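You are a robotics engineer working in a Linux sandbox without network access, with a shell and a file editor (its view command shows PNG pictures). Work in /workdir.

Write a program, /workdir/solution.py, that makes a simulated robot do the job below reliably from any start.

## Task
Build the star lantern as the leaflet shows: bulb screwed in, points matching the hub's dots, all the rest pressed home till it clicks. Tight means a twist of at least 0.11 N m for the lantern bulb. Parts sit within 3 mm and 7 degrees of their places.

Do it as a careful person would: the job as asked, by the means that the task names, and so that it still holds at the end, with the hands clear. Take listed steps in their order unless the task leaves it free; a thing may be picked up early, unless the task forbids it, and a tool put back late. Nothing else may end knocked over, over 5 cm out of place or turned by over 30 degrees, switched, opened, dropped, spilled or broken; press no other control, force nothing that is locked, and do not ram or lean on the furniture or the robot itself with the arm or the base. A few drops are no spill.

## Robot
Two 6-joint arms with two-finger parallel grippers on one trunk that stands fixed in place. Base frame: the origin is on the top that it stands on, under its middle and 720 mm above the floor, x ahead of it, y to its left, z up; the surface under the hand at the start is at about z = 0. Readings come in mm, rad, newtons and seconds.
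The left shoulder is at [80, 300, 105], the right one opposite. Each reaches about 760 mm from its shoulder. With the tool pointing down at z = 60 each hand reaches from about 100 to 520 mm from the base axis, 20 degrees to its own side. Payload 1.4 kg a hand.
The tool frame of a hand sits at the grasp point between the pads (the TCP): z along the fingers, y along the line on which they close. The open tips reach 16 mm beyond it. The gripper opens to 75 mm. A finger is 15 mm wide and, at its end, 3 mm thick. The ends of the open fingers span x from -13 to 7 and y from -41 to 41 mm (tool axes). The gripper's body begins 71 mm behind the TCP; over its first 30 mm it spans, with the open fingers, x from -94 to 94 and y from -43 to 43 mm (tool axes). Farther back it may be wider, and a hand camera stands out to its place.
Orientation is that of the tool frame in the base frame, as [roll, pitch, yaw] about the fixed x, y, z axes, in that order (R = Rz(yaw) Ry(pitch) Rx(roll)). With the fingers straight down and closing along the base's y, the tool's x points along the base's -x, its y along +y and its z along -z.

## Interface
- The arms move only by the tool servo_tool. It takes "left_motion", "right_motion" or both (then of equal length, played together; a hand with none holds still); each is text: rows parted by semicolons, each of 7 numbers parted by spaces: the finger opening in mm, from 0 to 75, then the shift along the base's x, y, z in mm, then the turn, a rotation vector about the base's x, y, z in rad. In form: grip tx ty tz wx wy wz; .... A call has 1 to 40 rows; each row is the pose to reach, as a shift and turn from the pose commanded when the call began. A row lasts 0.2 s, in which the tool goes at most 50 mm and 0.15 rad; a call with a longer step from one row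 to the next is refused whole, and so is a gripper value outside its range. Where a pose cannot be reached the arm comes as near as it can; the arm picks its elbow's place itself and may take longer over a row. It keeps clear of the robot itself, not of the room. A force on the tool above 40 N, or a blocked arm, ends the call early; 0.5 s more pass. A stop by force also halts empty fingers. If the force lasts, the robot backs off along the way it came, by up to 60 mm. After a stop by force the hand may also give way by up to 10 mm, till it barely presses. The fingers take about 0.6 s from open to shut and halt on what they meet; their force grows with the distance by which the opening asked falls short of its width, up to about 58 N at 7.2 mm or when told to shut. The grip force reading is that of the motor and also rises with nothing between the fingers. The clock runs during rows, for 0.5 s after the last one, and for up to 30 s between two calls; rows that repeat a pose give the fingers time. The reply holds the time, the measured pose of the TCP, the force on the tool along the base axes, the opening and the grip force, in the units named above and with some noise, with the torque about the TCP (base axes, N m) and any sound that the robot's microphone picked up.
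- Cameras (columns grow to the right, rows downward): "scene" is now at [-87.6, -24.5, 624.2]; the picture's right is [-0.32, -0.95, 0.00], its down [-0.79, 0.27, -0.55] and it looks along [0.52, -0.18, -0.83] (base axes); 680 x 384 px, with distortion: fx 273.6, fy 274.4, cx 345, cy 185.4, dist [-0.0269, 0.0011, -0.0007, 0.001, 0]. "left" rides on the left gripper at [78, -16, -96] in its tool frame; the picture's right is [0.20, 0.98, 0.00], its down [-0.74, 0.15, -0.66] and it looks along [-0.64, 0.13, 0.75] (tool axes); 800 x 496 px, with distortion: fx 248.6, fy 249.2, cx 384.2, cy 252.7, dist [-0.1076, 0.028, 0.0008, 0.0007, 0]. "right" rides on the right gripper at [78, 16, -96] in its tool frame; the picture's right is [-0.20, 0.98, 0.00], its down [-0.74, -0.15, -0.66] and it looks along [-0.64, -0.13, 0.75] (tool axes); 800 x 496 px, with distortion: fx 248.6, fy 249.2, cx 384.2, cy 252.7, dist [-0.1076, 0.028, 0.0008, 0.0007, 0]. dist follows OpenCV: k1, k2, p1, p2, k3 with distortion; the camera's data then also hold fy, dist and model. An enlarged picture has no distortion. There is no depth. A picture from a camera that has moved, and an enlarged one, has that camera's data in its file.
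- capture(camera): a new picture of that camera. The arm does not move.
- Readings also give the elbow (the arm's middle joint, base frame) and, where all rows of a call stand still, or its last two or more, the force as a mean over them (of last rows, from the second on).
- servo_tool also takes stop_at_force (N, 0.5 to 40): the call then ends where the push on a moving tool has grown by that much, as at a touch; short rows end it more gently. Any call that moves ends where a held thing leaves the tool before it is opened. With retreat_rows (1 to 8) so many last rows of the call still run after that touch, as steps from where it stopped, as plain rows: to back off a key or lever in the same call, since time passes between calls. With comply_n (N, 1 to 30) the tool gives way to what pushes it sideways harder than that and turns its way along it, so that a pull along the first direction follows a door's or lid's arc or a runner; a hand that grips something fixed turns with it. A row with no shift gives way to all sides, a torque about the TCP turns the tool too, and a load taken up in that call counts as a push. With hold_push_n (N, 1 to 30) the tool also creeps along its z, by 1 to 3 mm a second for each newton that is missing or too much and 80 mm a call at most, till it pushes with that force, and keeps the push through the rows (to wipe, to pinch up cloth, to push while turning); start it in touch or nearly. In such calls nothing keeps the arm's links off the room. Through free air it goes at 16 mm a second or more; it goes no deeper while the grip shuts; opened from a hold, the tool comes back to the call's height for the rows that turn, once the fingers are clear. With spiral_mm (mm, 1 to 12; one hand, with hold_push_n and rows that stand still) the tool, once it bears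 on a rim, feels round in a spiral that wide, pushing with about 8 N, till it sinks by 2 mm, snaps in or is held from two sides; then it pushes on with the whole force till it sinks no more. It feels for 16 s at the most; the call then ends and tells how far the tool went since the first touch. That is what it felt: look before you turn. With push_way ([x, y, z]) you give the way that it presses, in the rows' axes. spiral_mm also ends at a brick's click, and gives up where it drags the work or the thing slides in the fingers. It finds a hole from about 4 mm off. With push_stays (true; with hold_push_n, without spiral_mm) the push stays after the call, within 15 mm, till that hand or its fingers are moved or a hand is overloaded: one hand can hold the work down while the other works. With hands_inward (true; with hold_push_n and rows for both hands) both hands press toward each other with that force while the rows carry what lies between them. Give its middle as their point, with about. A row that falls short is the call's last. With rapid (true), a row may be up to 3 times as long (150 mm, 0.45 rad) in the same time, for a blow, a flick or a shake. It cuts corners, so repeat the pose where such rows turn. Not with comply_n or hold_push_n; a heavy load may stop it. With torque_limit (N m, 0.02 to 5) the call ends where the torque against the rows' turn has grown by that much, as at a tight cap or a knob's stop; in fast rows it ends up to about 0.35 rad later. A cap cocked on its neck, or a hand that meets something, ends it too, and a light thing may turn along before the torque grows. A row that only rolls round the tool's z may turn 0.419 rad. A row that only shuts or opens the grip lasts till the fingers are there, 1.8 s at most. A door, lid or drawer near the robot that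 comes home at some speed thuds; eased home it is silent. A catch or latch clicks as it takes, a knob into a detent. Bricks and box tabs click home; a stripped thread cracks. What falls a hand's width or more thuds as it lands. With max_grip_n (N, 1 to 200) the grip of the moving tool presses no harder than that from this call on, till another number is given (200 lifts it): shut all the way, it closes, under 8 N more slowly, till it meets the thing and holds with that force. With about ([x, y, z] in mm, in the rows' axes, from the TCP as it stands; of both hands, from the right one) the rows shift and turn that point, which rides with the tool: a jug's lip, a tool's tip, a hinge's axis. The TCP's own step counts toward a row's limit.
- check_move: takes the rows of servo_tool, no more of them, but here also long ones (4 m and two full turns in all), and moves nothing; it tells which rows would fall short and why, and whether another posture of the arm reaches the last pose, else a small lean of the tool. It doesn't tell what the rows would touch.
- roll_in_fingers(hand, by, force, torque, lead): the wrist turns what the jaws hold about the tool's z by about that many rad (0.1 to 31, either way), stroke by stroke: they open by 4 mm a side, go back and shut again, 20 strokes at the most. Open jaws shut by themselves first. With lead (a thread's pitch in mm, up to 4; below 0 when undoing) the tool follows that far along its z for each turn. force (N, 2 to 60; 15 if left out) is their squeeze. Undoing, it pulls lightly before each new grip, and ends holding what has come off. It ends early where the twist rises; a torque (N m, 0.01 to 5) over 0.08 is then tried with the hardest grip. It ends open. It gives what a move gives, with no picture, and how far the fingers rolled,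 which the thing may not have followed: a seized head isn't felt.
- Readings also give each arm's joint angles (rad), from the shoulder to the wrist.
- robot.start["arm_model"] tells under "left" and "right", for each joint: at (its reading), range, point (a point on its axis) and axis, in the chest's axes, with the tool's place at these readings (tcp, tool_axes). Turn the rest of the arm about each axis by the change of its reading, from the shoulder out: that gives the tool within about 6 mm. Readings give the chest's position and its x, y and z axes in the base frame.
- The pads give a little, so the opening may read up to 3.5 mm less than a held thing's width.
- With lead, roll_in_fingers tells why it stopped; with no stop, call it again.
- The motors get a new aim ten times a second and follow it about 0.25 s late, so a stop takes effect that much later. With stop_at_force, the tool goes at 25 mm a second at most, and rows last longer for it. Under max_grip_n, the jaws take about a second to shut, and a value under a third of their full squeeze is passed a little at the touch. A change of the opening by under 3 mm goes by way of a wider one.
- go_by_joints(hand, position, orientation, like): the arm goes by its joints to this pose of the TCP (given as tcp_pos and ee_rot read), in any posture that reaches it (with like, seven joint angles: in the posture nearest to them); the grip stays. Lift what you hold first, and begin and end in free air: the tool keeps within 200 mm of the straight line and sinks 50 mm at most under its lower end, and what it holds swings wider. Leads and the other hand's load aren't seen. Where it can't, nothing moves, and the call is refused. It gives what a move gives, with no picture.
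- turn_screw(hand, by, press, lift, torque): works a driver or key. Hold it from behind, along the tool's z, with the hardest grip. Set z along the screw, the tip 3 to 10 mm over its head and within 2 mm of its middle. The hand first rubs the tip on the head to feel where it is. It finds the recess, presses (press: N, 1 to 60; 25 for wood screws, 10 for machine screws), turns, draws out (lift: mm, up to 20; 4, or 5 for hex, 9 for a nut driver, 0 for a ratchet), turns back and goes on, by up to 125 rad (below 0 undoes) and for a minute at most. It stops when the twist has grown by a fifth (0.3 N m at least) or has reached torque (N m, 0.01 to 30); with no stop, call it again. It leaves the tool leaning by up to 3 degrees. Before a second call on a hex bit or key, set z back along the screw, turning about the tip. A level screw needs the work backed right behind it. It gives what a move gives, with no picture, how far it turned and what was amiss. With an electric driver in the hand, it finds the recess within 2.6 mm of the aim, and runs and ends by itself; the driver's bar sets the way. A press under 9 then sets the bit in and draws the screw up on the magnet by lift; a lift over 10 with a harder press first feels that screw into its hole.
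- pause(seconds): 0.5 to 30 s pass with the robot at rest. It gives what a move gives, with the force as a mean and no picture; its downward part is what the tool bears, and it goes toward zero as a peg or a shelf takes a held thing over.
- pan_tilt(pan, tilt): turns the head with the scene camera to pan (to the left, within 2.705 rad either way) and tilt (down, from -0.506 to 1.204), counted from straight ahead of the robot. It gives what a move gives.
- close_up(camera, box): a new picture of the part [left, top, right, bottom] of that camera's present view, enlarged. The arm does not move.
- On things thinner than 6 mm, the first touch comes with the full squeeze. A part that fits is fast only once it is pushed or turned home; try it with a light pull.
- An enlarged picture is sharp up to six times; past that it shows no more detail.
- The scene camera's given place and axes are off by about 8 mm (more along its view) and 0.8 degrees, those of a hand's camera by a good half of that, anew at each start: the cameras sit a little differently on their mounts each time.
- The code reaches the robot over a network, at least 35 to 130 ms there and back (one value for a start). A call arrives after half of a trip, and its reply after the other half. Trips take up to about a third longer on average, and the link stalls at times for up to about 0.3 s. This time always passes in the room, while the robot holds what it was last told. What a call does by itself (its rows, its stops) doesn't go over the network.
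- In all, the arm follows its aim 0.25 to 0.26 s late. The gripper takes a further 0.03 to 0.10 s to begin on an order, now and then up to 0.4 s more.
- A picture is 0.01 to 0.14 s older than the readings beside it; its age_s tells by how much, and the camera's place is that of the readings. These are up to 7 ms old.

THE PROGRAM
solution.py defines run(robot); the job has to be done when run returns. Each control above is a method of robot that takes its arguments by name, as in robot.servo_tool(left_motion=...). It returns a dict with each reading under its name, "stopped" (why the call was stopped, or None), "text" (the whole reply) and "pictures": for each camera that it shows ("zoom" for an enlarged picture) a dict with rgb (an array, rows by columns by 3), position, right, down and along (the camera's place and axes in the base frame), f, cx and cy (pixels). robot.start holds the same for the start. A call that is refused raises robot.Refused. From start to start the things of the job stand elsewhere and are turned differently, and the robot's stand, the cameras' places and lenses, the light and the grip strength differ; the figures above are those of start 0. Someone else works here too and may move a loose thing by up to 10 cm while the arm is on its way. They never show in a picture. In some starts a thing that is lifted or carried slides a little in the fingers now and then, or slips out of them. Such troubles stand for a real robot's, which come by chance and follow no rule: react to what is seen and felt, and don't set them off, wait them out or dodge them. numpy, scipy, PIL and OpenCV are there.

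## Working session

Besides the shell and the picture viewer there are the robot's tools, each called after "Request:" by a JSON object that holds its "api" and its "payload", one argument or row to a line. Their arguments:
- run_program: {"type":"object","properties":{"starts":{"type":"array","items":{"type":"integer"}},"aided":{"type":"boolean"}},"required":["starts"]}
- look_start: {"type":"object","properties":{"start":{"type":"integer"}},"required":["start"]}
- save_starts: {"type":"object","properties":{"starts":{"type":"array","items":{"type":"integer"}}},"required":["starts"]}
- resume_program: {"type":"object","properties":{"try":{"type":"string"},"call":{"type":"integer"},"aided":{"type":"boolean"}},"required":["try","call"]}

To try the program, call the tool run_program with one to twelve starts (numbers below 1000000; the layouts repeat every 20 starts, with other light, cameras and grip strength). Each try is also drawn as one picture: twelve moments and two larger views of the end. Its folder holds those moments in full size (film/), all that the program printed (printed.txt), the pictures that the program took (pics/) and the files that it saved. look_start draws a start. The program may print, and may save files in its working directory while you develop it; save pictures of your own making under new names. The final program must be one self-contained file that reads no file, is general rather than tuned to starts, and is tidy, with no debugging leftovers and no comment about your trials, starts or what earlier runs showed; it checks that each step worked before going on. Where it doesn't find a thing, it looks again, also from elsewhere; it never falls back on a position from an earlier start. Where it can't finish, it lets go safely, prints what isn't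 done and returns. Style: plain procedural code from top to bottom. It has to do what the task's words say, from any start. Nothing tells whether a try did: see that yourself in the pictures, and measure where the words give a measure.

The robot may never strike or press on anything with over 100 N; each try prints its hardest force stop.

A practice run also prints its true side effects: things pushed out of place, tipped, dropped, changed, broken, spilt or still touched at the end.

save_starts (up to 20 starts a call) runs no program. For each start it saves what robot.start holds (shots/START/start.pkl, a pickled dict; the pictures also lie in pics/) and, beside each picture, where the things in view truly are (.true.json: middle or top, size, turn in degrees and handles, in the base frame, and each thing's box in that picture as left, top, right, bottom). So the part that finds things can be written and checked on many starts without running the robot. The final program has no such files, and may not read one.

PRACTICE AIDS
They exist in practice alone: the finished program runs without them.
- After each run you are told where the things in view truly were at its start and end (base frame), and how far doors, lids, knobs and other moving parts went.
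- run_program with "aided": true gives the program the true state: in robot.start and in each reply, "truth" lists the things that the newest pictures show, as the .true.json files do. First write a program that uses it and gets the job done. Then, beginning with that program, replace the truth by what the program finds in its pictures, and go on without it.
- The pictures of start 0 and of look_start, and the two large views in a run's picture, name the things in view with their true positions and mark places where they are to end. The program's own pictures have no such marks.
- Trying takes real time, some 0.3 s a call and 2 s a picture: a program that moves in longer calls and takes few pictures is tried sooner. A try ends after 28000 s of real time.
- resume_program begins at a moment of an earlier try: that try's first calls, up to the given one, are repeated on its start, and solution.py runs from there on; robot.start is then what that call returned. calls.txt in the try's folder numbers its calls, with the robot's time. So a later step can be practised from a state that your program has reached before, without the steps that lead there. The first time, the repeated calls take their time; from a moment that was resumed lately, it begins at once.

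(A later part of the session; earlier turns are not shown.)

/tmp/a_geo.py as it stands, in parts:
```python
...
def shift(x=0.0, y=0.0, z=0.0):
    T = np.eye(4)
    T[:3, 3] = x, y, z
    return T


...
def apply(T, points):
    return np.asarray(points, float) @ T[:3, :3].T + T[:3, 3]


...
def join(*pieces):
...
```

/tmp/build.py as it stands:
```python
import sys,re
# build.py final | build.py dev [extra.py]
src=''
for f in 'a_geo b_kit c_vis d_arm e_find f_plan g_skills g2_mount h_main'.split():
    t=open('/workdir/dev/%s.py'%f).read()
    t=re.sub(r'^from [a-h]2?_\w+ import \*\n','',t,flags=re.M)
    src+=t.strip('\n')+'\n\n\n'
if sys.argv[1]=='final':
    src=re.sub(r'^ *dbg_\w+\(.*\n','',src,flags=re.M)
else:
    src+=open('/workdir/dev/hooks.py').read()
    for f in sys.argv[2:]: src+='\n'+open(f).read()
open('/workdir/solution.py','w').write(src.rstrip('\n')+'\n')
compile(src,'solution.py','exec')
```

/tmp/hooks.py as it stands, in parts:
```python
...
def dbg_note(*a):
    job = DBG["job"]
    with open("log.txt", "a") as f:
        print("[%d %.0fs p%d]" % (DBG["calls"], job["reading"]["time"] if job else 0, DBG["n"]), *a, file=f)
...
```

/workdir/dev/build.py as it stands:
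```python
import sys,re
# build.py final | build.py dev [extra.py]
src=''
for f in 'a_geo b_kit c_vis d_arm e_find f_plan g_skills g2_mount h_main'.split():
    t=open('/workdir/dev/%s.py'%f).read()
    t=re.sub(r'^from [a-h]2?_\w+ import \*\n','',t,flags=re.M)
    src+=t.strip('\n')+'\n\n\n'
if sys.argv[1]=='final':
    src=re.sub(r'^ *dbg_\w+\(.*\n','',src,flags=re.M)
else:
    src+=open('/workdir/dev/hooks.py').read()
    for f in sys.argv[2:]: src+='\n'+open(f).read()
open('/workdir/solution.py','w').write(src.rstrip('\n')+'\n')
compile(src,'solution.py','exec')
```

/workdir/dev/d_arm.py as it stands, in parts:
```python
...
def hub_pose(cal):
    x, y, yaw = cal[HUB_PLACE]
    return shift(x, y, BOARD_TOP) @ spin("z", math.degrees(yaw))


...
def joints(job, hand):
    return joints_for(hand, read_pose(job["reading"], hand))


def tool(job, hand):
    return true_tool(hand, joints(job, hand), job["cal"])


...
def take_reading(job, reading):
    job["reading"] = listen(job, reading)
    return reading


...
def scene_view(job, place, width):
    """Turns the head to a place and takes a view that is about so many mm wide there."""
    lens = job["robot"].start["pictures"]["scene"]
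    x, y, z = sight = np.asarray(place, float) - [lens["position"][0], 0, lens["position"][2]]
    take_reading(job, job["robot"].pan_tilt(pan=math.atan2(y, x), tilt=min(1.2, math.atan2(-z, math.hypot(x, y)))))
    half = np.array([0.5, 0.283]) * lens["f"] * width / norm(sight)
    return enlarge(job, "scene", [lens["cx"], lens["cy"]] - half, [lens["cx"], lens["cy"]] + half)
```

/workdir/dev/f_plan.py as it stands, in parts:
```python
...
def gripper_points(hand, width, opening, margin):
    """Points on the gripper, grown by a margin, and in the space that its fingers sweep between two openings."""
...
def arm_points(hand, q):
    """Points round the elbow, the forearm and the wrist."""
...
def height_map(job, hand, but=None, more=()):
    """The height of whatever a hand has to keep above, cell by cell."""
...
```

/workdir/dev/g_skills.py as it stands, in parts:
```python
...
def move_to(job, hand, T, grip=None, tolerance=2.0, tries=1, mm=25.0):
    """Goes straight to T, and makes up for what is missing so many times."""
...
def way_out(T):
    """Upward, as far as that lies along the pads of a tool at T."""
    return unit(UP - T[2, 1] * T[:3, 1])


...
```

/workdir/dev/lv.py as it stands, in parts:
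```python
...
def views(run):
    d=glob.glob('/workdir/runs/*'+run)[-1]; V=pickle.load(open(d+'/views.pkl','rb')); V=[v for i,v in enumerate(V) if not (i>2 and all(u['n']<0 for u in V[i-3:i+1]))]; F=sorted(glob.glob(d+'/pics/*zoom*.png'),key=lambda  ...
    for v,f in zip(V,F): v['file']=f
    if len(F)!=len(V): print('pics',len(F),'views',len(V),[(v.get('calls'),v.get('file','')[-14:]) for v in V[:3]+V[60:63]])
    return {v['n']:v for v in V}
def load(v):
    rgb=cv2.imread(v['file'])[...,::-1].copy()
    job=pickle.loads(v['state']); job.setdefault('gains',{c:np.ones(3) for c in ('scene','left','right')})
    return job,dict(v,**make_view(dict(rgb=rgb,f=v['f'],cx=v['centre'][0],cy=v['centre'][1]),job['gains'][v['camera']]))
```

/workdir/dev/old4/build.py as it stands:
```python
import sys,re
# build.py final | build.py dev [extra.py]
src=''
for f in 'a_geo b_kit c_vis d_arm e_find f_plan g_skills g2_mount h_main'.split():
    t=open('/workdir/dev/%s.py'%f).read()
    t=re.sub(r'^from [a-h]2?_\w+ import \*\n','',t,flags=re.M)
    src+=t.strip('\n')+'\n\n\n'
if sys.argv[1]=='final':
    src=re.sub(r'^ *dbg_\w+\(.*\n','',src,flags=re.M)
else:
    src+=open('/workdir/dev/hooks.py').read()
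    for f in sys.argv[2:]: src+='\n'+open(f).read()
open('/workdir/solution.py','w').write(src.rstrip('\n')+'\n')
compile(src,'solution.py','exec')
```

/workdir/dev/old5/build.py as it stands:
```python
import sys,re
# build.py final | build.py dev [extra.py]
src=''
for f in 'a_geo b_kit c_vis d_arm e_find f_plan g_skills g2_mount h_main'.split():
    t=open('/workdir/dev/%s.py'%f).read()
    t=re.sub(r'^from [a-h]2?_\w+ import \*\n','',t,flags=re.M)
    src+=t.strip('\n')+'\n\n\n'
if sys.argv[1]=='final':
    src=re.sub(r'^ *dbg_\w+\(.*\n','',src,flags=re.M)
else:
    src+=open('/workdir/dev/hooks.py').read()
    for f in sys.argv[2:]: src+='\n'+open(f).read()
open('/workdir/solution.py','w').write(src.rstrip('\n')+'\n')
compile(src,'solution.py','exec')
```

```bash
cd /workdir/dev; cat lv.py edit.py r rep.sh seg.sh; sed -n 1,60p ../runs/031_start311/log.txt | grep -v guess | cut -c1-220 | tail -25; sed -n 66,76p ../runs/031_start311/calls.txt | cut -c1-400
```

```text
import pickle,glob,builtins
for n in 'dbg_fit dbg_reading dbg_view dbg_state_of dbg_checkpoint dbg_skip'.split(): setattr(builtins,n,lambda *a:None)
builtins.dbg_note=lambda *a:print('   ',*a)
from h_main import *
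from dbg import draw,sheet
np.set_printoptions(suppress=True,linewidth=200,precision=2)
def views(run):
    d=glob.glob('/workdir/runs/*'+run)[-1]; V=pickle.load(open(d+'/views.pkl','rb')); V=[v for i,v in enumerate(V) if not (i>2 and all(u['n']<0 for u in V[i-3:i+1]))]; F=sorted(glob.glob(d+'/pics/*zoom*.png'),key=lambda f:int(f.split('/')[-1].split('_')[0]))
    for v,f in zip(V,F): v['file']=f
    if len(F)!=len(V): print('pics',len(F),'views',len(V),[(v.get('calls'),v.get('file','')[-14:]) for v in V[:3]+V[60:63]])
    return {v['n']:v for v in V}
def load(v):
    rgb=cv2.imread(v['file'])[...,::-1].copy()
    job=pickle.loads(v['state']); job.setdefault('gains',{c:np.ones(3) for c in ('scene','left','right')})
    return job,dict(v,**make_view(dict(rgb=rgb,f=v['f'],cx=v['centre'][0],cy=v['centre'][1]),job['gains'][v['camera']]))
def sub(f,a,b):
    t=open(f).read(); assert t.count(a)==1,(f,a,t.count(a)); open(f,'w').write(t.replace(a,b))
def between(f,a,b,new):
    t=open(f).read(); i=t.index(a); j=t.index(b,i) if b else len(t); open(f,'w').write(t[:i]+new+t[j:])
#!/bin/bash
cd /workdir/dev; cat > _t.py; python3 _t.py "$@"
#!/bin/bash
# rep.sh RUN : one line per start
for d in /workdir/runs/$1_start*; do echo "== $(basename $d) $(grep -E 'END' $d/log.txt | cut -c1-60) $(grep MISSING $d/log.txt | cut -d']' -f1,2 | cut -c1-80)"; awk '/PLAN/{p++} /LOST/{l++} /touch/{t++} /STEP/{printf "%s%s:%s/p%d/t%d%s ", substr($5,1,4), ($0 ~ /False/ ? "-FAIL" : ""), $NF, p, t, (l? "/LOST" l : ""); p=0;t=0;l=0} /Traceback/{printf "CRASH "} END{print ""}' $d/log.txt; done
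#!/bin/bash
# seg.sh RUN_start STEPNO(1-13) [pattern to drop] [lines]
awk -v n=$2 '/CHECKPOINT/ && !/hover/{k++} k==n' /workdir/runs/$1/log.txt | grep -vE "${3:-guess|moved|held|star |carrier}" | cut -c1-${5:-150} | head -${4:-40}
[2 1s p1] GAINS scene [0.87 0.86 0.85]
[28 21s p20] GAINS left [1.   1.   0.99]
[29 21s p21] fingers left 0.81 [ 2.5  0.  -4.1] [-0.3  -0.32 -0.44]
[30 21s p22] hub left 0.65 [ 7.6 -7.9  4.2] [-1.6 -0.5 -4.5]
[32 24s p23] fingers left 0.83 [ 2.4  0.1 -4.1] [-0.28 -0.3  -0.44]
[33 24s p24] hub left 0.61 [ 1.3  0.9 -0.1] [-0.3  0.   0.3]
[34 28s p24] late [ 0.006  0.019 -0.031  0.021 -0.003  0.006]
[36 29s p25] hub left 0.66 [ 0.3 -0.   0.8] [ 0.2 -0.2 -0.2]
[38 32s p26] hub left 0.63 [-0.   2.8 -0.7] [0.3 0.3 0.1]
[41 39s p27] GAINS right [0.97 1.03 1.04]
[42 39s p28] fingers right 0.86 [ -5.8  -0.7 -10.6] [0.54 0.4  0.19]
[43 39s p29] hub right 0.60 [ 4.8 11.8  4.6] [ 1.9 -1.6  1.9]
[45 42s p30] fingers right 0.85 [ -5.9  -0.4 -10.7] [0.65 0.45 0.17]
[46 42s p31] hub right 0.63 [ 0.8  0.2 -0.4] [ 0.2 -0.1  0.2]
[48 47s p32] hub right 0.71 [ 0.2 -1.2 -0.4] [ 0.3  0.1 -0.3]
[50 50s p33] hub right 0.63 [-2.6  0.7  0. ] [0.  0.4 0.2]
[71 71s p43] TEXT stopped in row 2 (right hand): the arm was blocked; the commanded pose is now the measured one the right forearm leant on something, up to 11 N | stopped in row 2 (right hand): the arm was blocked; the 
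[71 72s p43] no way right [-1.04650856  0.39824076  1.38172087  1.32413692  1.54273866 -0.03372269] False
[72 72s p43] TEXT stopped in row 2 (right hand): the force on the tool passed its limit at 40 N (the readings are from after the stop); the commanded pose is now the measured one stopped in row 2 (right hand): the force 
[72 73s p43] no way right [-0.61017625  0.576514    1.11664252  1.41116287  1.54273866 -0.03372269] False
66 67.1 s close_up
67 69.2 s pan_tilt
68 69.3 s close_up
69 71.0 s servo_tool
70 71.0 s close_up
71 72.1 s servo_tool
72 73.1 s servo_tool
73 75.9 s servo_tool
74 76.1 s close_up
75 77.8 s servo_tool
76 77.8 s close_up
```

```bash
cd /workdir/dev; ./r <<'EOF'
from lv import *
V=views('031_start301')
for n in (210,213,214,215,219,220,221,229,230,231):
    job,view=load(V[n])
    hand=view['camera']; q=joints(job,hand); T=tool(job,hand)
    g=apply(T,gripper_points(hand,14,25,0))
    a=arm_points(hand,q)
    H=height_map(job,hand)
    print(n,hand,q.round(2),T[:3,3].round(),'z',T[:3,2].round(2),'y',T[:3,1].round(2),'F',job['reading'][hand+'_ft_force'],job['reading'][hand+'_moment'])
    loc=gripper_points(hand,14,25,0)
    for lo,hi in ((-60,20),(-75,-55),(-140,-75),(-300,-140)):
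        m=(loc[:,2]>lo)&(loc[:,2]<=hi)
        i=np.argmin(g[m][:,2]); print('     ',lo,hi,g[m][i].round(),loc[m][i].round())
    print('      arm',a[np.argmin(a[:,2])].round(), 'hub',hub_pose(job['cal'])[:3,3].round())
EOF
```

```text
210 right [ 1.31  0.05  2.61 -0.35  2.05 -1.13] [250.   4.  38.] z [ 0.61  0.55 -0.57] y [-0.46 -0.34 -0.82] F [-1.7, 0.7, 2.9] [-0.1, 0.01, -0.05]
      -60 20 [258.   3.  16.] [ 7. 15. 16.]
      -75 -55 [202. -50.  35.] [ 10.  42. -58.]
      -140 -75 [ 243. -127.   45.] [ 95.  42. -81.]
      -300 -140 [ 79. -88. 116.] [ -44.   45. -200.]
      arm [127. -54.  72.] hub [ 387. -194.    9.]
213 right [1.14 0.1  2.26 0.15 2.04 0.43] [262.  16.  35.] z [ 0.64  0.33 -0.69] y [-0.52  0.85 -0.07] F [-1.3, 0.8, 3.3] [-0.07, -0.02, -0.08]
      -60 20 [260.  31.  17.] [ 7. 15. 16.]
      -75 -55 [197.  29.  65.] [ 10.  42. -58.]
      -140 -75 [134. -14.  20.] [ 95.  42. -81.]
      -300 -140 [133. -51. 173.] [   1.    0. -200.]
      arm [188. -22. 119.] hub [ 387. -194.    9.]
214 right [1.17 0.2  2.11 0.33 2.17 0.61] [266.  24.  36.] z [ 0.68  0.19 -0.7 ] y [-0.37  0.92 -0.11] F [-0.4, -0.1, 5.5] [-0.06, -0.08, -0.03]
      -60 20 [267.  38.  18.] [ 7. 15. 16.]
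      -75 -55 [204.  48.  65.] [ 10.  42. -58.]
      -140 -75 [135.  15.  22.] [ 95.  42. -81.]
      -300 -140 [128. -15. 176.] [   1.    0. -200.]
      arm [187.   5. 121.] hub [ 387. -194.    9.]
215 right [1.19 0.36 1.85 0.66 2.26 0.84] [271.  29.  36.] z [ 0.68 -0.   -0.73] y [-0.2   0.96 -0.18] F [-0.6, 0.1, 9.0] [-0.17, 0.07, 0.0]
      -60 20 [274.  41.  17.] [ 7. 15. 16.]
      -75 -55 [216.  67.  64.] [ 10.  42. -58.]
      -140 -75 [140.  44.  25.] [ 95.  42. -81.]
      -300 -140 [134.  29. 181.] [   1.    0. -200.]
      arm [197.  38. 124.] hub [ 387. -194.    9.]
219 right [1.14 0.32 1.87 0.65 2.13 0.87] [268.  29.  37.] z [ 0.6   0.05 -0.8 ] y [-0.18  0.98 -0.07] F [-2.2, -5.0, 3.5] [0.09, 0.01, 0.01]
      -60 20 [270.  43.  19.] [ 7. 15. 16.]
      -75 -55 [218.  66.  74.] [ 10.  42. -58.]
      -140 -75 [138.  48.  41.] [ 95.  42. -81.]
      -300 -140 [147.  18. 195.] [   1.    0. -200.]
      arm [210.  26. 133.] hub [ 387. -194.    9.]
220 right [1.13 0.36 1.81 0.71 2.14 0.9 ] [272.  30.  37.] z [ 0.6   0.02 -0.8 ] y [-0.15  0.98 -0.09] F [-1.6, -1.4, 5.1] [-0.09, -0.06, -0.03]
      -60 20 [274.  44.  19.] [ 7. 15. 16.]
      -75 -55 [223.  70.  74.] [ 10.  42. -58.]
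      -140 -75 [142.  54.  42.] [ 95.  42. -81.]
      -300 -140 [151.  27. 197.] [   1.    0. -200.]
      arm [215.  33. 134.] hub [ 387. -194.    9.]
221 right [1.13 0.39 1.76 0.76 2.14 0.92] [276.  32.  38.] z [ 0.59 -0.01 -0.81] y [-0.12  0.99 -0.1 ] F [-1.7, -0.7, 7.7] [-0.11, 0.03, 0.0]
      -60 20 [278.  45.  19.] [ 7. 15. 16.]
      -75 -55 [228.  73.  74.] [ 10.  42. -58.]
      -140 -75 [147.  59.  44.] [ 95.  42. -81.]
      -300 -140 [157.  35. 199.] [   1.    0. -200.]
      arm [222.  39. 135.] hub [ 387. -194.    9.]
229 right [1.3  0.81 1.32 1.17 2.51 0.19] [281.  43.  41.] z [ 0.77 -0.26 -0.59] y [-0.54  0.24 -0.81] F [-0.2, -6.7, 2.0] [0.03, 0.11, 0.01]
      -60 20 [283.  36.  20.] [ 7. 15. 16.]
      -75 -55 [210.  59.  41.] [ 10.  42. -58.]
      -140 -75 [163. -15.  51.] [ 95.  42. -81.]
      -300 -140 [118. 146. 124.] [ -44.   45. -200.]
      arm [178. 123.  79.] hub [ 387. -194.    9.]
230 right [1.26 0.83 1.3  1.17 2.51 0.17] [294.  38.  35.] z [ 0.76 -0.29 -0.59] y [-0.54  0.23 -0.81] F [0.6, 6.6, 0.4] [-0.03, 0.05, -0.02]
      -60 20 [296.  30.  14.] [ 7. 15. 16.]
      -75 -55 [256. 135.  34.] [-76.  44. -56.]
      -140 -75 [175. -18.  47.] [ 95.  42. -81.]
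      -300 -140 [134. 146. 117.] [ -44.   45. -200.]
      arm [194. 122.  72.] hub [ 387. -194.    9.]
231 right [1.26 0.85 1.26 1.2  2.5  0.19] [296.  38.  35.] z [ 0.75 -0.3  -0.59] y [-0.54  0.24 -0.81] F [0.4, 10.6, 1.8] [-0.06, -0.02, 0.01]
      -60 20 [298.  30.  14.] [ 7. 15. 16.]
      -75 -55 [260. 135.  34.] [-76.  44. -56.]
      -140 -75 [177. -15.  48.] [ 95.  42. -81.]
      -300 -140 [139. 150. 118.] [ -44.   45. -200.]
      arm [199. 125.  72.] hub [ 387. -194.    9.]
```

```bash
cd /workdir/dev; cat e10.py e9.py e8.py; sed -n 620,630p ../runs/031_start301/calls.txt | cut -c1-300; grep -n "tassel" ../runs/031_start304/log.txt | grep -E "PLAN|gripped|held|approach" | cut -c1-150 | head -60
```

```text
def dev_run(robot):
    job = begin(robot)
    prepare(job)
    far = max((p for p in job["parts"] if "point" in p["kind"]), key=lambda p: abs(math.dist(middle_of(p["kind"], p["pose"])[:2], shoulder("left")[:2]) - 350) if p["pose"][1, 3] > 0 else 0)
    for kind, seat in STEPS:
        if kind == far["kind"]:
            fit_step(job, kind, seat)
def ask(job, hand, q):
    origin = read_pose(job["reading"], hand)
    q0 = joints(job, hand)
    mid = np.r_[q[0], q0[1:5], q[5]]
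    rows = []
    for k in list(np.linspace(q0, mid, 4)[1:]) + list(np.linspace(mid, q, 4)[1:]):
        U = tool_at(hand, k)
        rows.append(" ".join("%.4f" % v for v in (64, *(U[:3, 3] - origin[:3, 3]), *turn_of(U @ inv(origin)))))
    try:
        return job["robot"].check_move(**{hand + "_motion": ";".join(rows)})["text"]
    except job["robot"].Refused as e:
        return "REFUSED " + str(e)
def dev_run(robot):
    job = begin(robot)
    P = np.array([[-0.02, 0.97, -0.24, 149.03], [-1., -0.03, -0.01, 338.38], [-0.01, 0.24, 0.97, 7.74], [0, 0, 0, 1]])
    P = frame(P[:3, 3], turn_of(P))
    glide(job, "left", [FOLDED + [1.2, 0, 0, 0, 0, 0]])
    for g in fan("green point", (11.5, 0, 11), 54, 4.5, 0, (-43, -46), -1, leans=(6, 12)):
        if g["key"][2] == 180:
            q = joints_for("right", P @ g["tool"])
            dbg_note("right", g["key"], g["lean"], q.round(2), ask(job, "right", q)[-330:].replace("\n", " "))
    for x in (5.5, 0):
        for g in fan("green point", (x, 0, 11), 54, 4.5, 0, (40, 46, 52, 58, -46), -1, leans=(6, 12)):
            q = joints_for("left", P @ g["tool"])
            if joint_room(q) > 0.02:
                dbg_note("left", x, g["key"], g["lean"], q.round(2), ask(job, "left", q)[-330:].replace("\n", " "))
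def dev_run(robot):
    job = begin(robot)
    rng = np.random.default_rng(0)
    out = []
    hand = "right"
    origin = read_pose(job["reading"], hand)
    while len(out) < 700:
        r, a = rng.uniform(70, 210), rng.uniform(-1.5, 1.2)
        T = shift(*(shoulder(hand) * [1, 1, 0] + [r * math.cos(a), r * math.sin(a), rng.uniform(15, 110)])) @ frame(turn=np.r_[rng.normal(0, 0.35, 2), 0]) @ spin("z", rng.uniform(-180, 180)) @ DOWN
        q = joints_for(hand, T)
        if joint_room(q) < 0.04: continue
        q0 = joints(job, hand)
        mid = np.r_[q[0], q0[1:5], q[5]]
        rows = []
        for k in list(np.linspace(q0, mid, 4)[1:]) + list(np.linspace(mid, q, 4)[1:]):
            U = tool_at(hand, k)
            rows.append(" ".join("%.4f" % v for v in (60, *(U[:3, 3] - origin[:3, 3]), *turn_of(U @ inv(origin)))))
        try:
            text = robot.check_move(right_motion=";".join(rows))["text"]
        except robot.Refused as e:
            text = "REFUSED " + str(e)
        out.append((q, text))
    pickle.dump(out, open("self.pkl", "wb"))
    print(out[0][1]); print(out[1][1])
620 868.3 s servo_tool
621 871.9 s servo_tool
622 872.8 s servo_tool
623 872.9 s close_up
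624 874.6 s servo_tool
625 874.7 s close_up
626 875.8 s servo_tool
627 876.8 s servo_tool
628 878.2 s servo_tool
629 887.8 s servo_tool
630 887.9 s close_up
423:[442 573s p148] PLAN tassel right (22.4, -60, 180, 0) 0 16.3 False [ 359. -237.   18.] [0.1 0.9 0.5]
431:[445 593s p149] PLAN tassel right (13.7, 0, 180, -12) 0 1.1 True [242.  15.  25.] [0. 0. 1.]
443:[453 606s p152] gripped tassel 13.1 26.2
444:[455 607s p153] held tassel 0.65 [-0.2 -0.2  0.4] [-0.1  0.1  0.8]
445:[457 612s p154] held tassel 0.65 [ 0. -0.  0.] [0. 0. 0.]
450:[459 613s p155] held tassel 0.59 [ 0. -0.  0.] [-0.  0. -0.]
454:[463 617s p156] held tassel 0.60 [-0.  0.  0.] [ 0. -0.  0.]
458:[465 622s p157] held tassel 0.60 [-0. -0.  0.] [ 0. -0.  0.]
463:[467 626s p158] held tassel 0.58 [ 0. -0.  0.] [-0.  0. -0.]
471:[472 631s p159] PLAN tassel right (13.7, 90, 0, 27) 0 13.8 True [ 240. -120.   25.] [0. 0. 1.]
483:[481 647s p162] gripped tassel 13.1 27.2
484:[483 648s p163] held tassel 0.71 [ 5.6 -0.3  3. ] [  3.5 -23.2  -0.8]
485:[485 652s p164] held tassel 0.77 [-0.  0.  0.] [ 0.  0. -0.]
490:[487 653s p165] held tassel 0.76 [-0.  0.  0.] [-0. -0.  0.]
494:[491 656s p166] held tassel 0.77 [-0.  0.  0.] [ 0.  0. -0.]
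499:[495 662s p167] held tassel 0.67 [-0. -0.  0.] [ 0. -0. -0.]
506:[501 669s p168] PLAN tassel right (13.7, 90, 0, 27) 0 20.0 True [ 240. -120.   25.] [0. 0. 1.]
520:[516 687s p172] gripped tassel 13.1 27.2
521:[518 688s p173] held tassel 0.64 [6.  0.2 2.5] [ -2.2 -21.9   1.5]
522:[520 694s p174] held tassel 0.76 [-0.  0. -0.] [-0.  0. -0.]
529:[527 704s p175] held tassel 0.62 [-0. -0. -0.] [ 0. -0.  0.]
537:[535 713s p176] PLAN tassel right (13.7, 90, 0, 27) 0 28.9 True [ 240. -120.   25.] [0. 0. 1.]
549:[545 727s p179] gripped tassel 13.1 28.1
550:[547 729s p180] held tassel 0.68 [ 5.1 -0.   2.9] [ -0.  -17.4  -0.9]
551:[549 732s p181] held tassel 0.78 [-0. -0. -0.] [-0.  0.  0.]
557:[554 739s p182] held tassel 0.68 [-0.  0.  0.] [ 0. -0. -0.]
564:[561 747s p183] PLAN tassel right (13.7, 90, 0, 54) 0 36.0 False [ 399. -297.   18.] [0.1 0.9 0.5]
574:[568 758s p186] PLAN tassel right (13.7, 90, 0, 54) 0 38.4 False [ 399. -297.   18.] [0.1 0.9 0.5]
582:[570 766s p187] NO PLAN tassel [(array([ 129., -284.,    9.]), array([0.12, 0.87, 0.48]))]
588:[572 770s p188] NO PLAN tassel [(array([ 129., -285.,    8.]), array([0.12, 0.87, 0.47]))]
596:[575 776s p189] NO PLAN tassel [(array([ 130., -284.,    9.]), array([0.11, 0.88, 0.46]))]
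```

```bash
cd /workdir/dev; cat > e11.py <<'EOF'
def restore(robot, run, n):
    V = [v for v in pickle.load(open("/workdir/runs/%s/views.pkl" % run, "rb")) if v["n"] == n][0]
    job = pickle.loads(V["state"])
    lens = pickle.load(open(sorted(__import__("glob").glob("/workdir/runs/%s/state_*.pkl" % run))[0], "rb"))["lens"]
    robot.start = dict(robot.start, pictures=lens)
    job["robot"] = robot
    take_reading(job, robot.pause(seconds=0.5))
    return job
def dev_run(robot):
    job = restore(robot, "031_start301", 210)
    hand = "right"
    T = tool(job, hand)
    out = way_out(T)
    def tell(tag):
        r = job["reading"]
        dbg_note(tag, tool(job, hand)[:3, 3].round(1), joints(job, hand).round(3), r["right_ft_force"], r["right_moment"], r["stopped"])
    tell("start")
    scene_view(job, (200, -40, 60), 450)
    robot.capture(camera="left"); robot.capture(camera="right")
    for k in range(1, 8):
        move_to(job, hand, shift(*-2.5 * k * out) @ T, tries=0)
        tell("down %.1f" % (2.5 * k))
        if job["reading"]["stopped"]: break
    scene_view(job, (200, -40, 60), 450)
    robot.capture(camera="right")
EOF
python3 build.py dev e11.py
```

```text
(no output)
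```

Request:
{"api": "resume_program", "payload": {
  "try": "031_start301",
  "call": 625
}}

```text
start 301: the program ran to its end; ended at 885 s after 15 calls; force stops 0; side effects: sl tassel1 is still touched; picture: runs/032_start301/film.png
truly, at the start (base frame, mm): red star point middle [177.0, -148.0, 13.0], turned 89.0 degrees; yellow star point middle [481.0, 27.0, 22.0], turned 26.0 degrees; yellow star point middle [322.0, 155.0, 22.0], turned -70.0 degrees; green star point middle [521.0, 226.0, 13.0], turned -170.0 degrees; green star point middle [346.0, -55.0, 22.0], turned 111.0 degrees; lantern bulb middle [174.0, -371.0, 17.0], turned 81.0 degrees; short battery middle [534.0, -451.0, 24.0], turned 40.0 degrees; short battery middle [510.0, -484.0, 24.0], turned -13.0 degrees; locking ring middle [438.0, -350.0, 19.0], turned -49.0 degrees; lantern dome middle [452.0, -595.0, 37.0], turned -121.0 degrees; tassel middle [197.0, -233.0, 9.0], turned -148.0 degrees; tassel middle [265.0, -234.0, 18.0], turned -15.0 degrees; hanging loop middle [276.0, -530.0, 30.0], turned -90.0 degrees; lantern hub middle [377.0, -200.0, 19.0], turned -90.0 degrees; black project board middle [385.0, -200.0, 15.0], turned -90.0 degrees
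truly, at the end (base frame, mm): red star point middle [462.0, -200.0, 22.0], turned -90.0 degrees; yellow star point middle [408.0, -275.0, 22.0], turned -162.0 degrees; yellow star point middle [408.0, -124.0, 22.0], turned -18.0 degrees; green star point middle [319.0, -245.0, 22.0], turned 126.0 degrees; green star point middle [318.0, -154.0, 22.0], turned 56.0 degrees; locking ring middle [383.0, -199.0, 32.0], turned -4.0 degrees; lantern dome middle [383.0, -199.0, 55.0], turned -82.0 degrees; tassel middle [289.0, -4.0, 18.0], turned -141.0 degrees; tassel middle [266.0, -117.0, 22.0], turned 54.0 degrees; lantern hub middle [377.0, -199.0, 19.0], turned -90.0 degrees; black project board middle [385.0, -199.0, 15.0], turned -90.0 degrees; small yellow t-shirt middle [656.0, -121.0, 32.0], its own corners (two of the hem, then the upper outer ends) [[577.0, -125.0, 1.0], [649.0, -117.0, 1.0], [705.0, -219.0, 1.0], [601.0, -44.0, 1.0]], the middle of its top edge [740.0, -144.0, 5.0], 21% lying open
```

```bash
cd /workdir/runs/032_start301; cut -c1-220 log.txt; ls pics
```

```text
[1 876s p0] start [250.1   4.1  37.6] [ 1.307  0.051  2.608 -0.35   2.05  -1.135] [-1.8, 1.5, 2.3] [-0.03, -0.02, -0.05] None
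[6 878s p1] moved, off by [ 0.1 -0.2 -0.6] [-0.1  0.   0.2]
[6 878s p1] down 2.5 [251.9   5.1  35.6] [ 1.3    0.063  2.607 -0.362  2.042 -1.143] [-2.6, -2.6, 0.7] [-0.02, 0.0, -0.08] None
[7 879s p1] moved, off by [ 0.1 -1.4 -0.5] [-0.1  0.1 -0.3]
[7 879s p1] down 5.0 [253.5   5.1  34.3] [ 1.297  0.073  2.603 -0.367  2.045 -1.138] [-0.5, -2.0, 2.6] [-0.19, 0.05, 0.12] None
[8 880s p1] moved, off by [-0.8 -0.6 -2.2] [-0.4  0.2 -0. ]
[8 880s p1] down 7.5 [254.2   7.2  31.2] [ 1.294  0.091  2.597 -0.376  2.04  -1.143] [-2.3, -3.1, 1.7] [-0.08, 0.0, -0.03] None
[9 881s p1] moved, off by [-0.7 -0.5 -0.6] [-0.4  0.1 -0.1]
[9 881s p1] down 10.0 [255.9   8.5  31.3] [ 1.29   0.098  2.591 -0.378  2.038 -1.146] [-2.1, -3.1, 2.2] [-0.03, 0.03, -0.03] None
[10 882s p1] moved, off by [-0.7 -0.1  0.5] [-0.1 -0.   0.2]
[10 882s p1] down 12.5 [257.6  10.1  31. ] [ 1.284  0.105  2.591 -0.394  2.029 -1.155] [-6.7, -6.3, 4.8] [-0.11, 0.01, -0.12] None
[11 883s p1] moved, off by [-0.8 -0.1  1.9] [-0.1 -0.3  0.2]
[11 883s p1] down 15.0 [259.1  11.3  31. ] [ 1.281  0.113  2.588 -0.403  2.03  -1.161] [-2.6, -4.3, 2.2] [-0.08, 0.0, -0.06] None
[12 883s p1] moved, off by [0.2 2.4 3.5] [ 0.7 -0.3 -0.1]
[12 883s p1] down 17.5 [261.9  15.   31.1] [ 1.276  0.129  2.578 -0.423  2.028 -1.159] [-2.1, -3.6, 2.8] [-0.09, 0.04, -0.03] None
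[15 884s p2] END real 1331
680_zoom.json
680_zoom.png
683_zoom.json
683_zoom.png
684_left.json
684_left.png
685_right.json
685_right.png
695_zoom.json
695_zoom.png
696_right.json
696_right.png
```

```bash
cd /workdir/dev; ./r <<'EOF'
import glob,re
for d in sorted(glob.glob('/workdir/runs/02[4-9]_*')+glob.glob('/workdir/runs/03[01]_*')):
    try: L=open(d+'/log.txt').read().splitlines()
    except: continue
    for i,l in enumerate(L):
        if 'PLAN tassel' in l and '(13.7, 90' in l:
            seg=[]
            for m in L[i+1:]:
                if 'PLAN' in m or 'STEP' in m:
                    seg.append('STEP' if 'STEP' in m else 'replan'); break
                if 'approach 0' in m: seg.append(m.split('off')[1].strip())
                elif 'gripped' in m: seg.append('G')
                elif 'held' in m and seg and seg[-1]=='G': seg.append(m.split('tassel')[1].strip())
            print(d[-12:],l.split('tassel')[1][:40].split('[')[0],' '.join(seg)[:150])
EOF
```

```text
026_start103  right (13.7, 90, 0, 18) 0 12.1 True  replan
026_start110  right (13.7, 90, 0, -45) 0 18.1 False  [ 0.4 -0.5 -0.9] G 0.58 [-0.   0.8  0.6] [ 0.5  2.1 -1. ] replan
026_start110  right (13.7, 90, 0, -45) 0 17.0 False  [0.7 0.2 0.5] G 0.60 [-2.2  0.9  1.8] [ 0.4  0.7 -0.9] replan
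026_start110  right (13.7, 90, 180, 27) 0 12.5 True  [ 2.6 -0.2 -1.7] [ 1.7 -1.3 -0.2] G 0.46 [-1.6  0.1  2.7] [0.1 2.  1.3] STEP
026_start119  right (13.7, 90, 0, 36) 0 16.7 True  [0.8 0.9 2.2] [ 1.2  1.1 -4.6] [-1.1  2.5 -0.5] G replan
026_start119  right (13.7, 90, 0, 18) 0 14.8 True  replan
026_start119  right (13.7, 90, 0, 18) 0 12.1 True  [-2.5 -0.3  3.9] [-0.9  0.5  3. ] [-4.6  0.9  4.6] replan
026_start119  right (13.7, 90, 0, 36) 0 17.0 True  [-0.3 -1.3  0.8] G 0.63 [-1.6  0.2  0.9] [ 1.5 -2.1  0.6] STEP
030_start103  right (13.7, 90, 0, 18) 0 12.4 True  [-6.6 -0.2  7. ] [ 0.4  2.9 -3.9] [-2.4 -2.3  3.1] replan
030_start108  right (13.7, 90, 0, -27) 0 23.8 True  replan
030_start108  right (13.7, 90, 0, -36) 0 24.9 False  [ 2.1 -0.1 -0.4] G 0.63 [-1.4  0.5  1.1] [ 0.7 -1.2 -0.1] replan
030_start108  right (13.7, 90, 0, -45) 0 25.0 False  [-1.1 -1.   1.2] G 0.53 [ 0.8  0.6 -0.9] [ 0.8  2.1 -0.1] replan
030_start108  right (13.7, 90, 0, -54) 0 25.5 False  [-1.4 -0.8  2.1] [-0.7 -0.6 -1.3] G 0.64 [0.3 0.6 1.2] [-0.4 -0.  -0.1] replan
030_start108  right (13.7, 90, 0, -54) 0 25.4 False  [-1.1  0.   3.6] [-1.4  0.  -0. ] G 0.65 [-0.   0.6 -0.2] [-0.2  1.1  0.2] replan
030_start108  right (13.7, 90, 0, -54) 0 25.4 False  [-2.2  0.9  0.3] G 0.60 [0.4 0.6 0.4] [ 0.2  5.1 -0.9] replan
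030_start108  right (13.7, 90, 0, -9) 0 9.7 True  [-0.2 -0.2  0.6] G 0.60 [0.7 0.2 0. ] [ 3.4 -0.6 -1.3] STEP
030_start204  right (13.7, 90, 0, 27) 0 12.8 True  [-0.7  0.7  1.9] replan
030_start204  right (13.7, 90, 0, 27) 0 19.4 True  replan
030_start208  right (13.7, 90, 0, -27) 0 20.4 True  [-1.1  0.2  0.1] G 0.61 [-2.2  0.7  1. ] [ 1.2 13.2 -0.9] STEP
030_start221  right (13.7, 90, 180, 36) 0 16.7 True  [-1.1 -0.7  2.6] [-1.7 -0.7  3.2] [-0.9 -0.7  1.4] G 0.45 [ 0.4 -0.4 -0. ] [ 0.5  0.2 -0.1] STEP
030_start228  right (13.7, 90, 0, -27) 0 23.6 True  [-1.2  0.7 -0.3] G 0.62 [-1.7  0.6  3.8] [ 1.8 10.3 -0.7] replan
030_start228  right (13.7, 90, 0, -54) 0 25.6 False  [ 1.5  1.1 -2.1] [ 0.5 -0.  -0.4] G 0.62 [-0.1  1.1  1.8] [ 0.5 -0.8 -0.9] replan
030_start228  right (13.7, 90, 0, 0) 0 8.9 True  [-0.3 -0.5 -0.5] G 0.56 [-0.4  0.4  1.3] [ 4.1 -3.  -1.1] STEP
030_start248  right (13.7, 90, 0, -27) 0 20.5 True  [-1.6  0.5  1.8] [-2.1 -1.   1.4] G 0.59 [1.1 0.6 0.2] [ 0.5  0.3 -0.6] STEP
031_start301  right (13.7, 90, 0, 18) 0 13.3 True  [-1.   2.1  5.7] [0.  1.6 6.9] [-1.3  0.8  5.9] replan
031_start301  right (13.7, 90, 0, 27) 0 15.8 True  [-0.7 -1.   4.3] [-0.3 -1.1  4.4] [ 0.6 -1.2  4.8] replan
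031_start303  right (13.7, 90, 0, 18) 0 14.1 True  [-1.7  0.3  3.2] [0.3 0.8 1.1] G 0.61 [-0.9 -0.3  2. ] [ 4.4 -7.5  0.1] STEP
031_start304  right (13.7, 90, 0, 27) 0 13.8 True  [-1.6 -0.1  1.3] G 0.71 [ 5.6 -0.3  3. ] [  3.5 -23.2  -0.8] replan
031_start304  right (13.7, 90, 0, 27) 0 20.0 True  [0.1 0.3 2.3] [0.7 0.2 1.6] G 0.64 [6.  0.2 2.5] [ -2.2 -21.9   1.5] replan
031_start304  right (13.7, 90, 0, 27) 0 28.9 True  [-0.3  0.9  1.2] G 0.68 [ 5.1 -0.   2.9] [ -0.  -17.4  -0.9] replan
031_start304  right (13.7, 90, 0, 54) 0 36.0 False  replan
031_start304  right (13.7, 90, 0, 54) 0 38.4 False  replan
031_start305  right (13.7, 90, 180, 27) 0 12.4 True  [-1.2 -0.7  2.2] [-4.   0.3  6.9] [-3.7  1.2  7. ] replan
031_start307  right (13.7, 90, 180, 27) 0 12.5 True  [ 0.1 -1.8  1.2] G 0.36 [-0.5 -0.3  0.6] [ 0.  -0.9  0.1] STEP
031_start308  right (13.7, 90, 0, -27) 0 21.8 True  [-2.6  0.  -1.3] [-2.   0.7 -1.7] G 0.63 [-1.3  0.7  1.7] [ 0.5  3.5 -0.5] STEP
031_start310  right (13.7, 90, 0, -45) 0 26.9 False  [ 0.9 -0.6 -0.3] G 0.62 [-0.6  0.9  0.9] [-0.4  1.5  0.2] replan
031_start310  right (13.7, 90, 180, 27) 0 12.2 True  [ 0.5  0.3 -2.7] [ 3.1  0.5 -0.4] [1.4 0.9 1.1] G replan
031_start310  right (13.7, 90, 180, 27) 0 12.3 True  [-2.8 -1.2  0.6] [ 1.   0.3 -0.1] G replan
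```

```bash
cd /workdir/dev; cat ov.py; python3 ov.py 031_start301 213 215 219 221
```

```text
import sys,glob,cv2,numpy as np
# ov.py run n n n-n ...  -> pics/a.png
run=glob.glob('/workdir/runs/*'+sys.argv[1])[-1] if '/' not in sys.argv[1] else sys.argv[1]
ns=[]
for a in sys.argv[2:]:
    if '-' in a: x,y=map(int,a.split('-')); ns+=range(x,y+1)
    else: ns.append(int(a))
ims=[]
for n in ns:
    i=cv2.imread('%s/ov/%03d.jpg'%(run,n))
    if i is None: continue
    i=cv2.resize(i,None,fx=min(800/i.shape[1],499/i.shape[0]),fy=min(800/i.shape[1],499/i.shape[0])); i=cv2.copyMakeBorder(i,0,500-i.shape[0],0,800-i.shape[1],0); cv2.putText(i,str(n),(4,28),0,1,(0,255,255),2); ims.append(i)
cols=1 if len(ims)==1 else 2 if len(ims)<=4 else 3 if len(ims)<=9 else 4
while len(ims)%cols: ims.append(ims[0]*0)
m=np.vstack([np.hstack(ims[i:i+cols]) for i in range(0,len(ims),cols)]); s=min(1,1500/m.shape[1])
cv2.imwrite('/workdir/pics/a.png',cv2.resize(m,None,fx=s,fy=s,interpolation=cv2.INTER_AREA))
```

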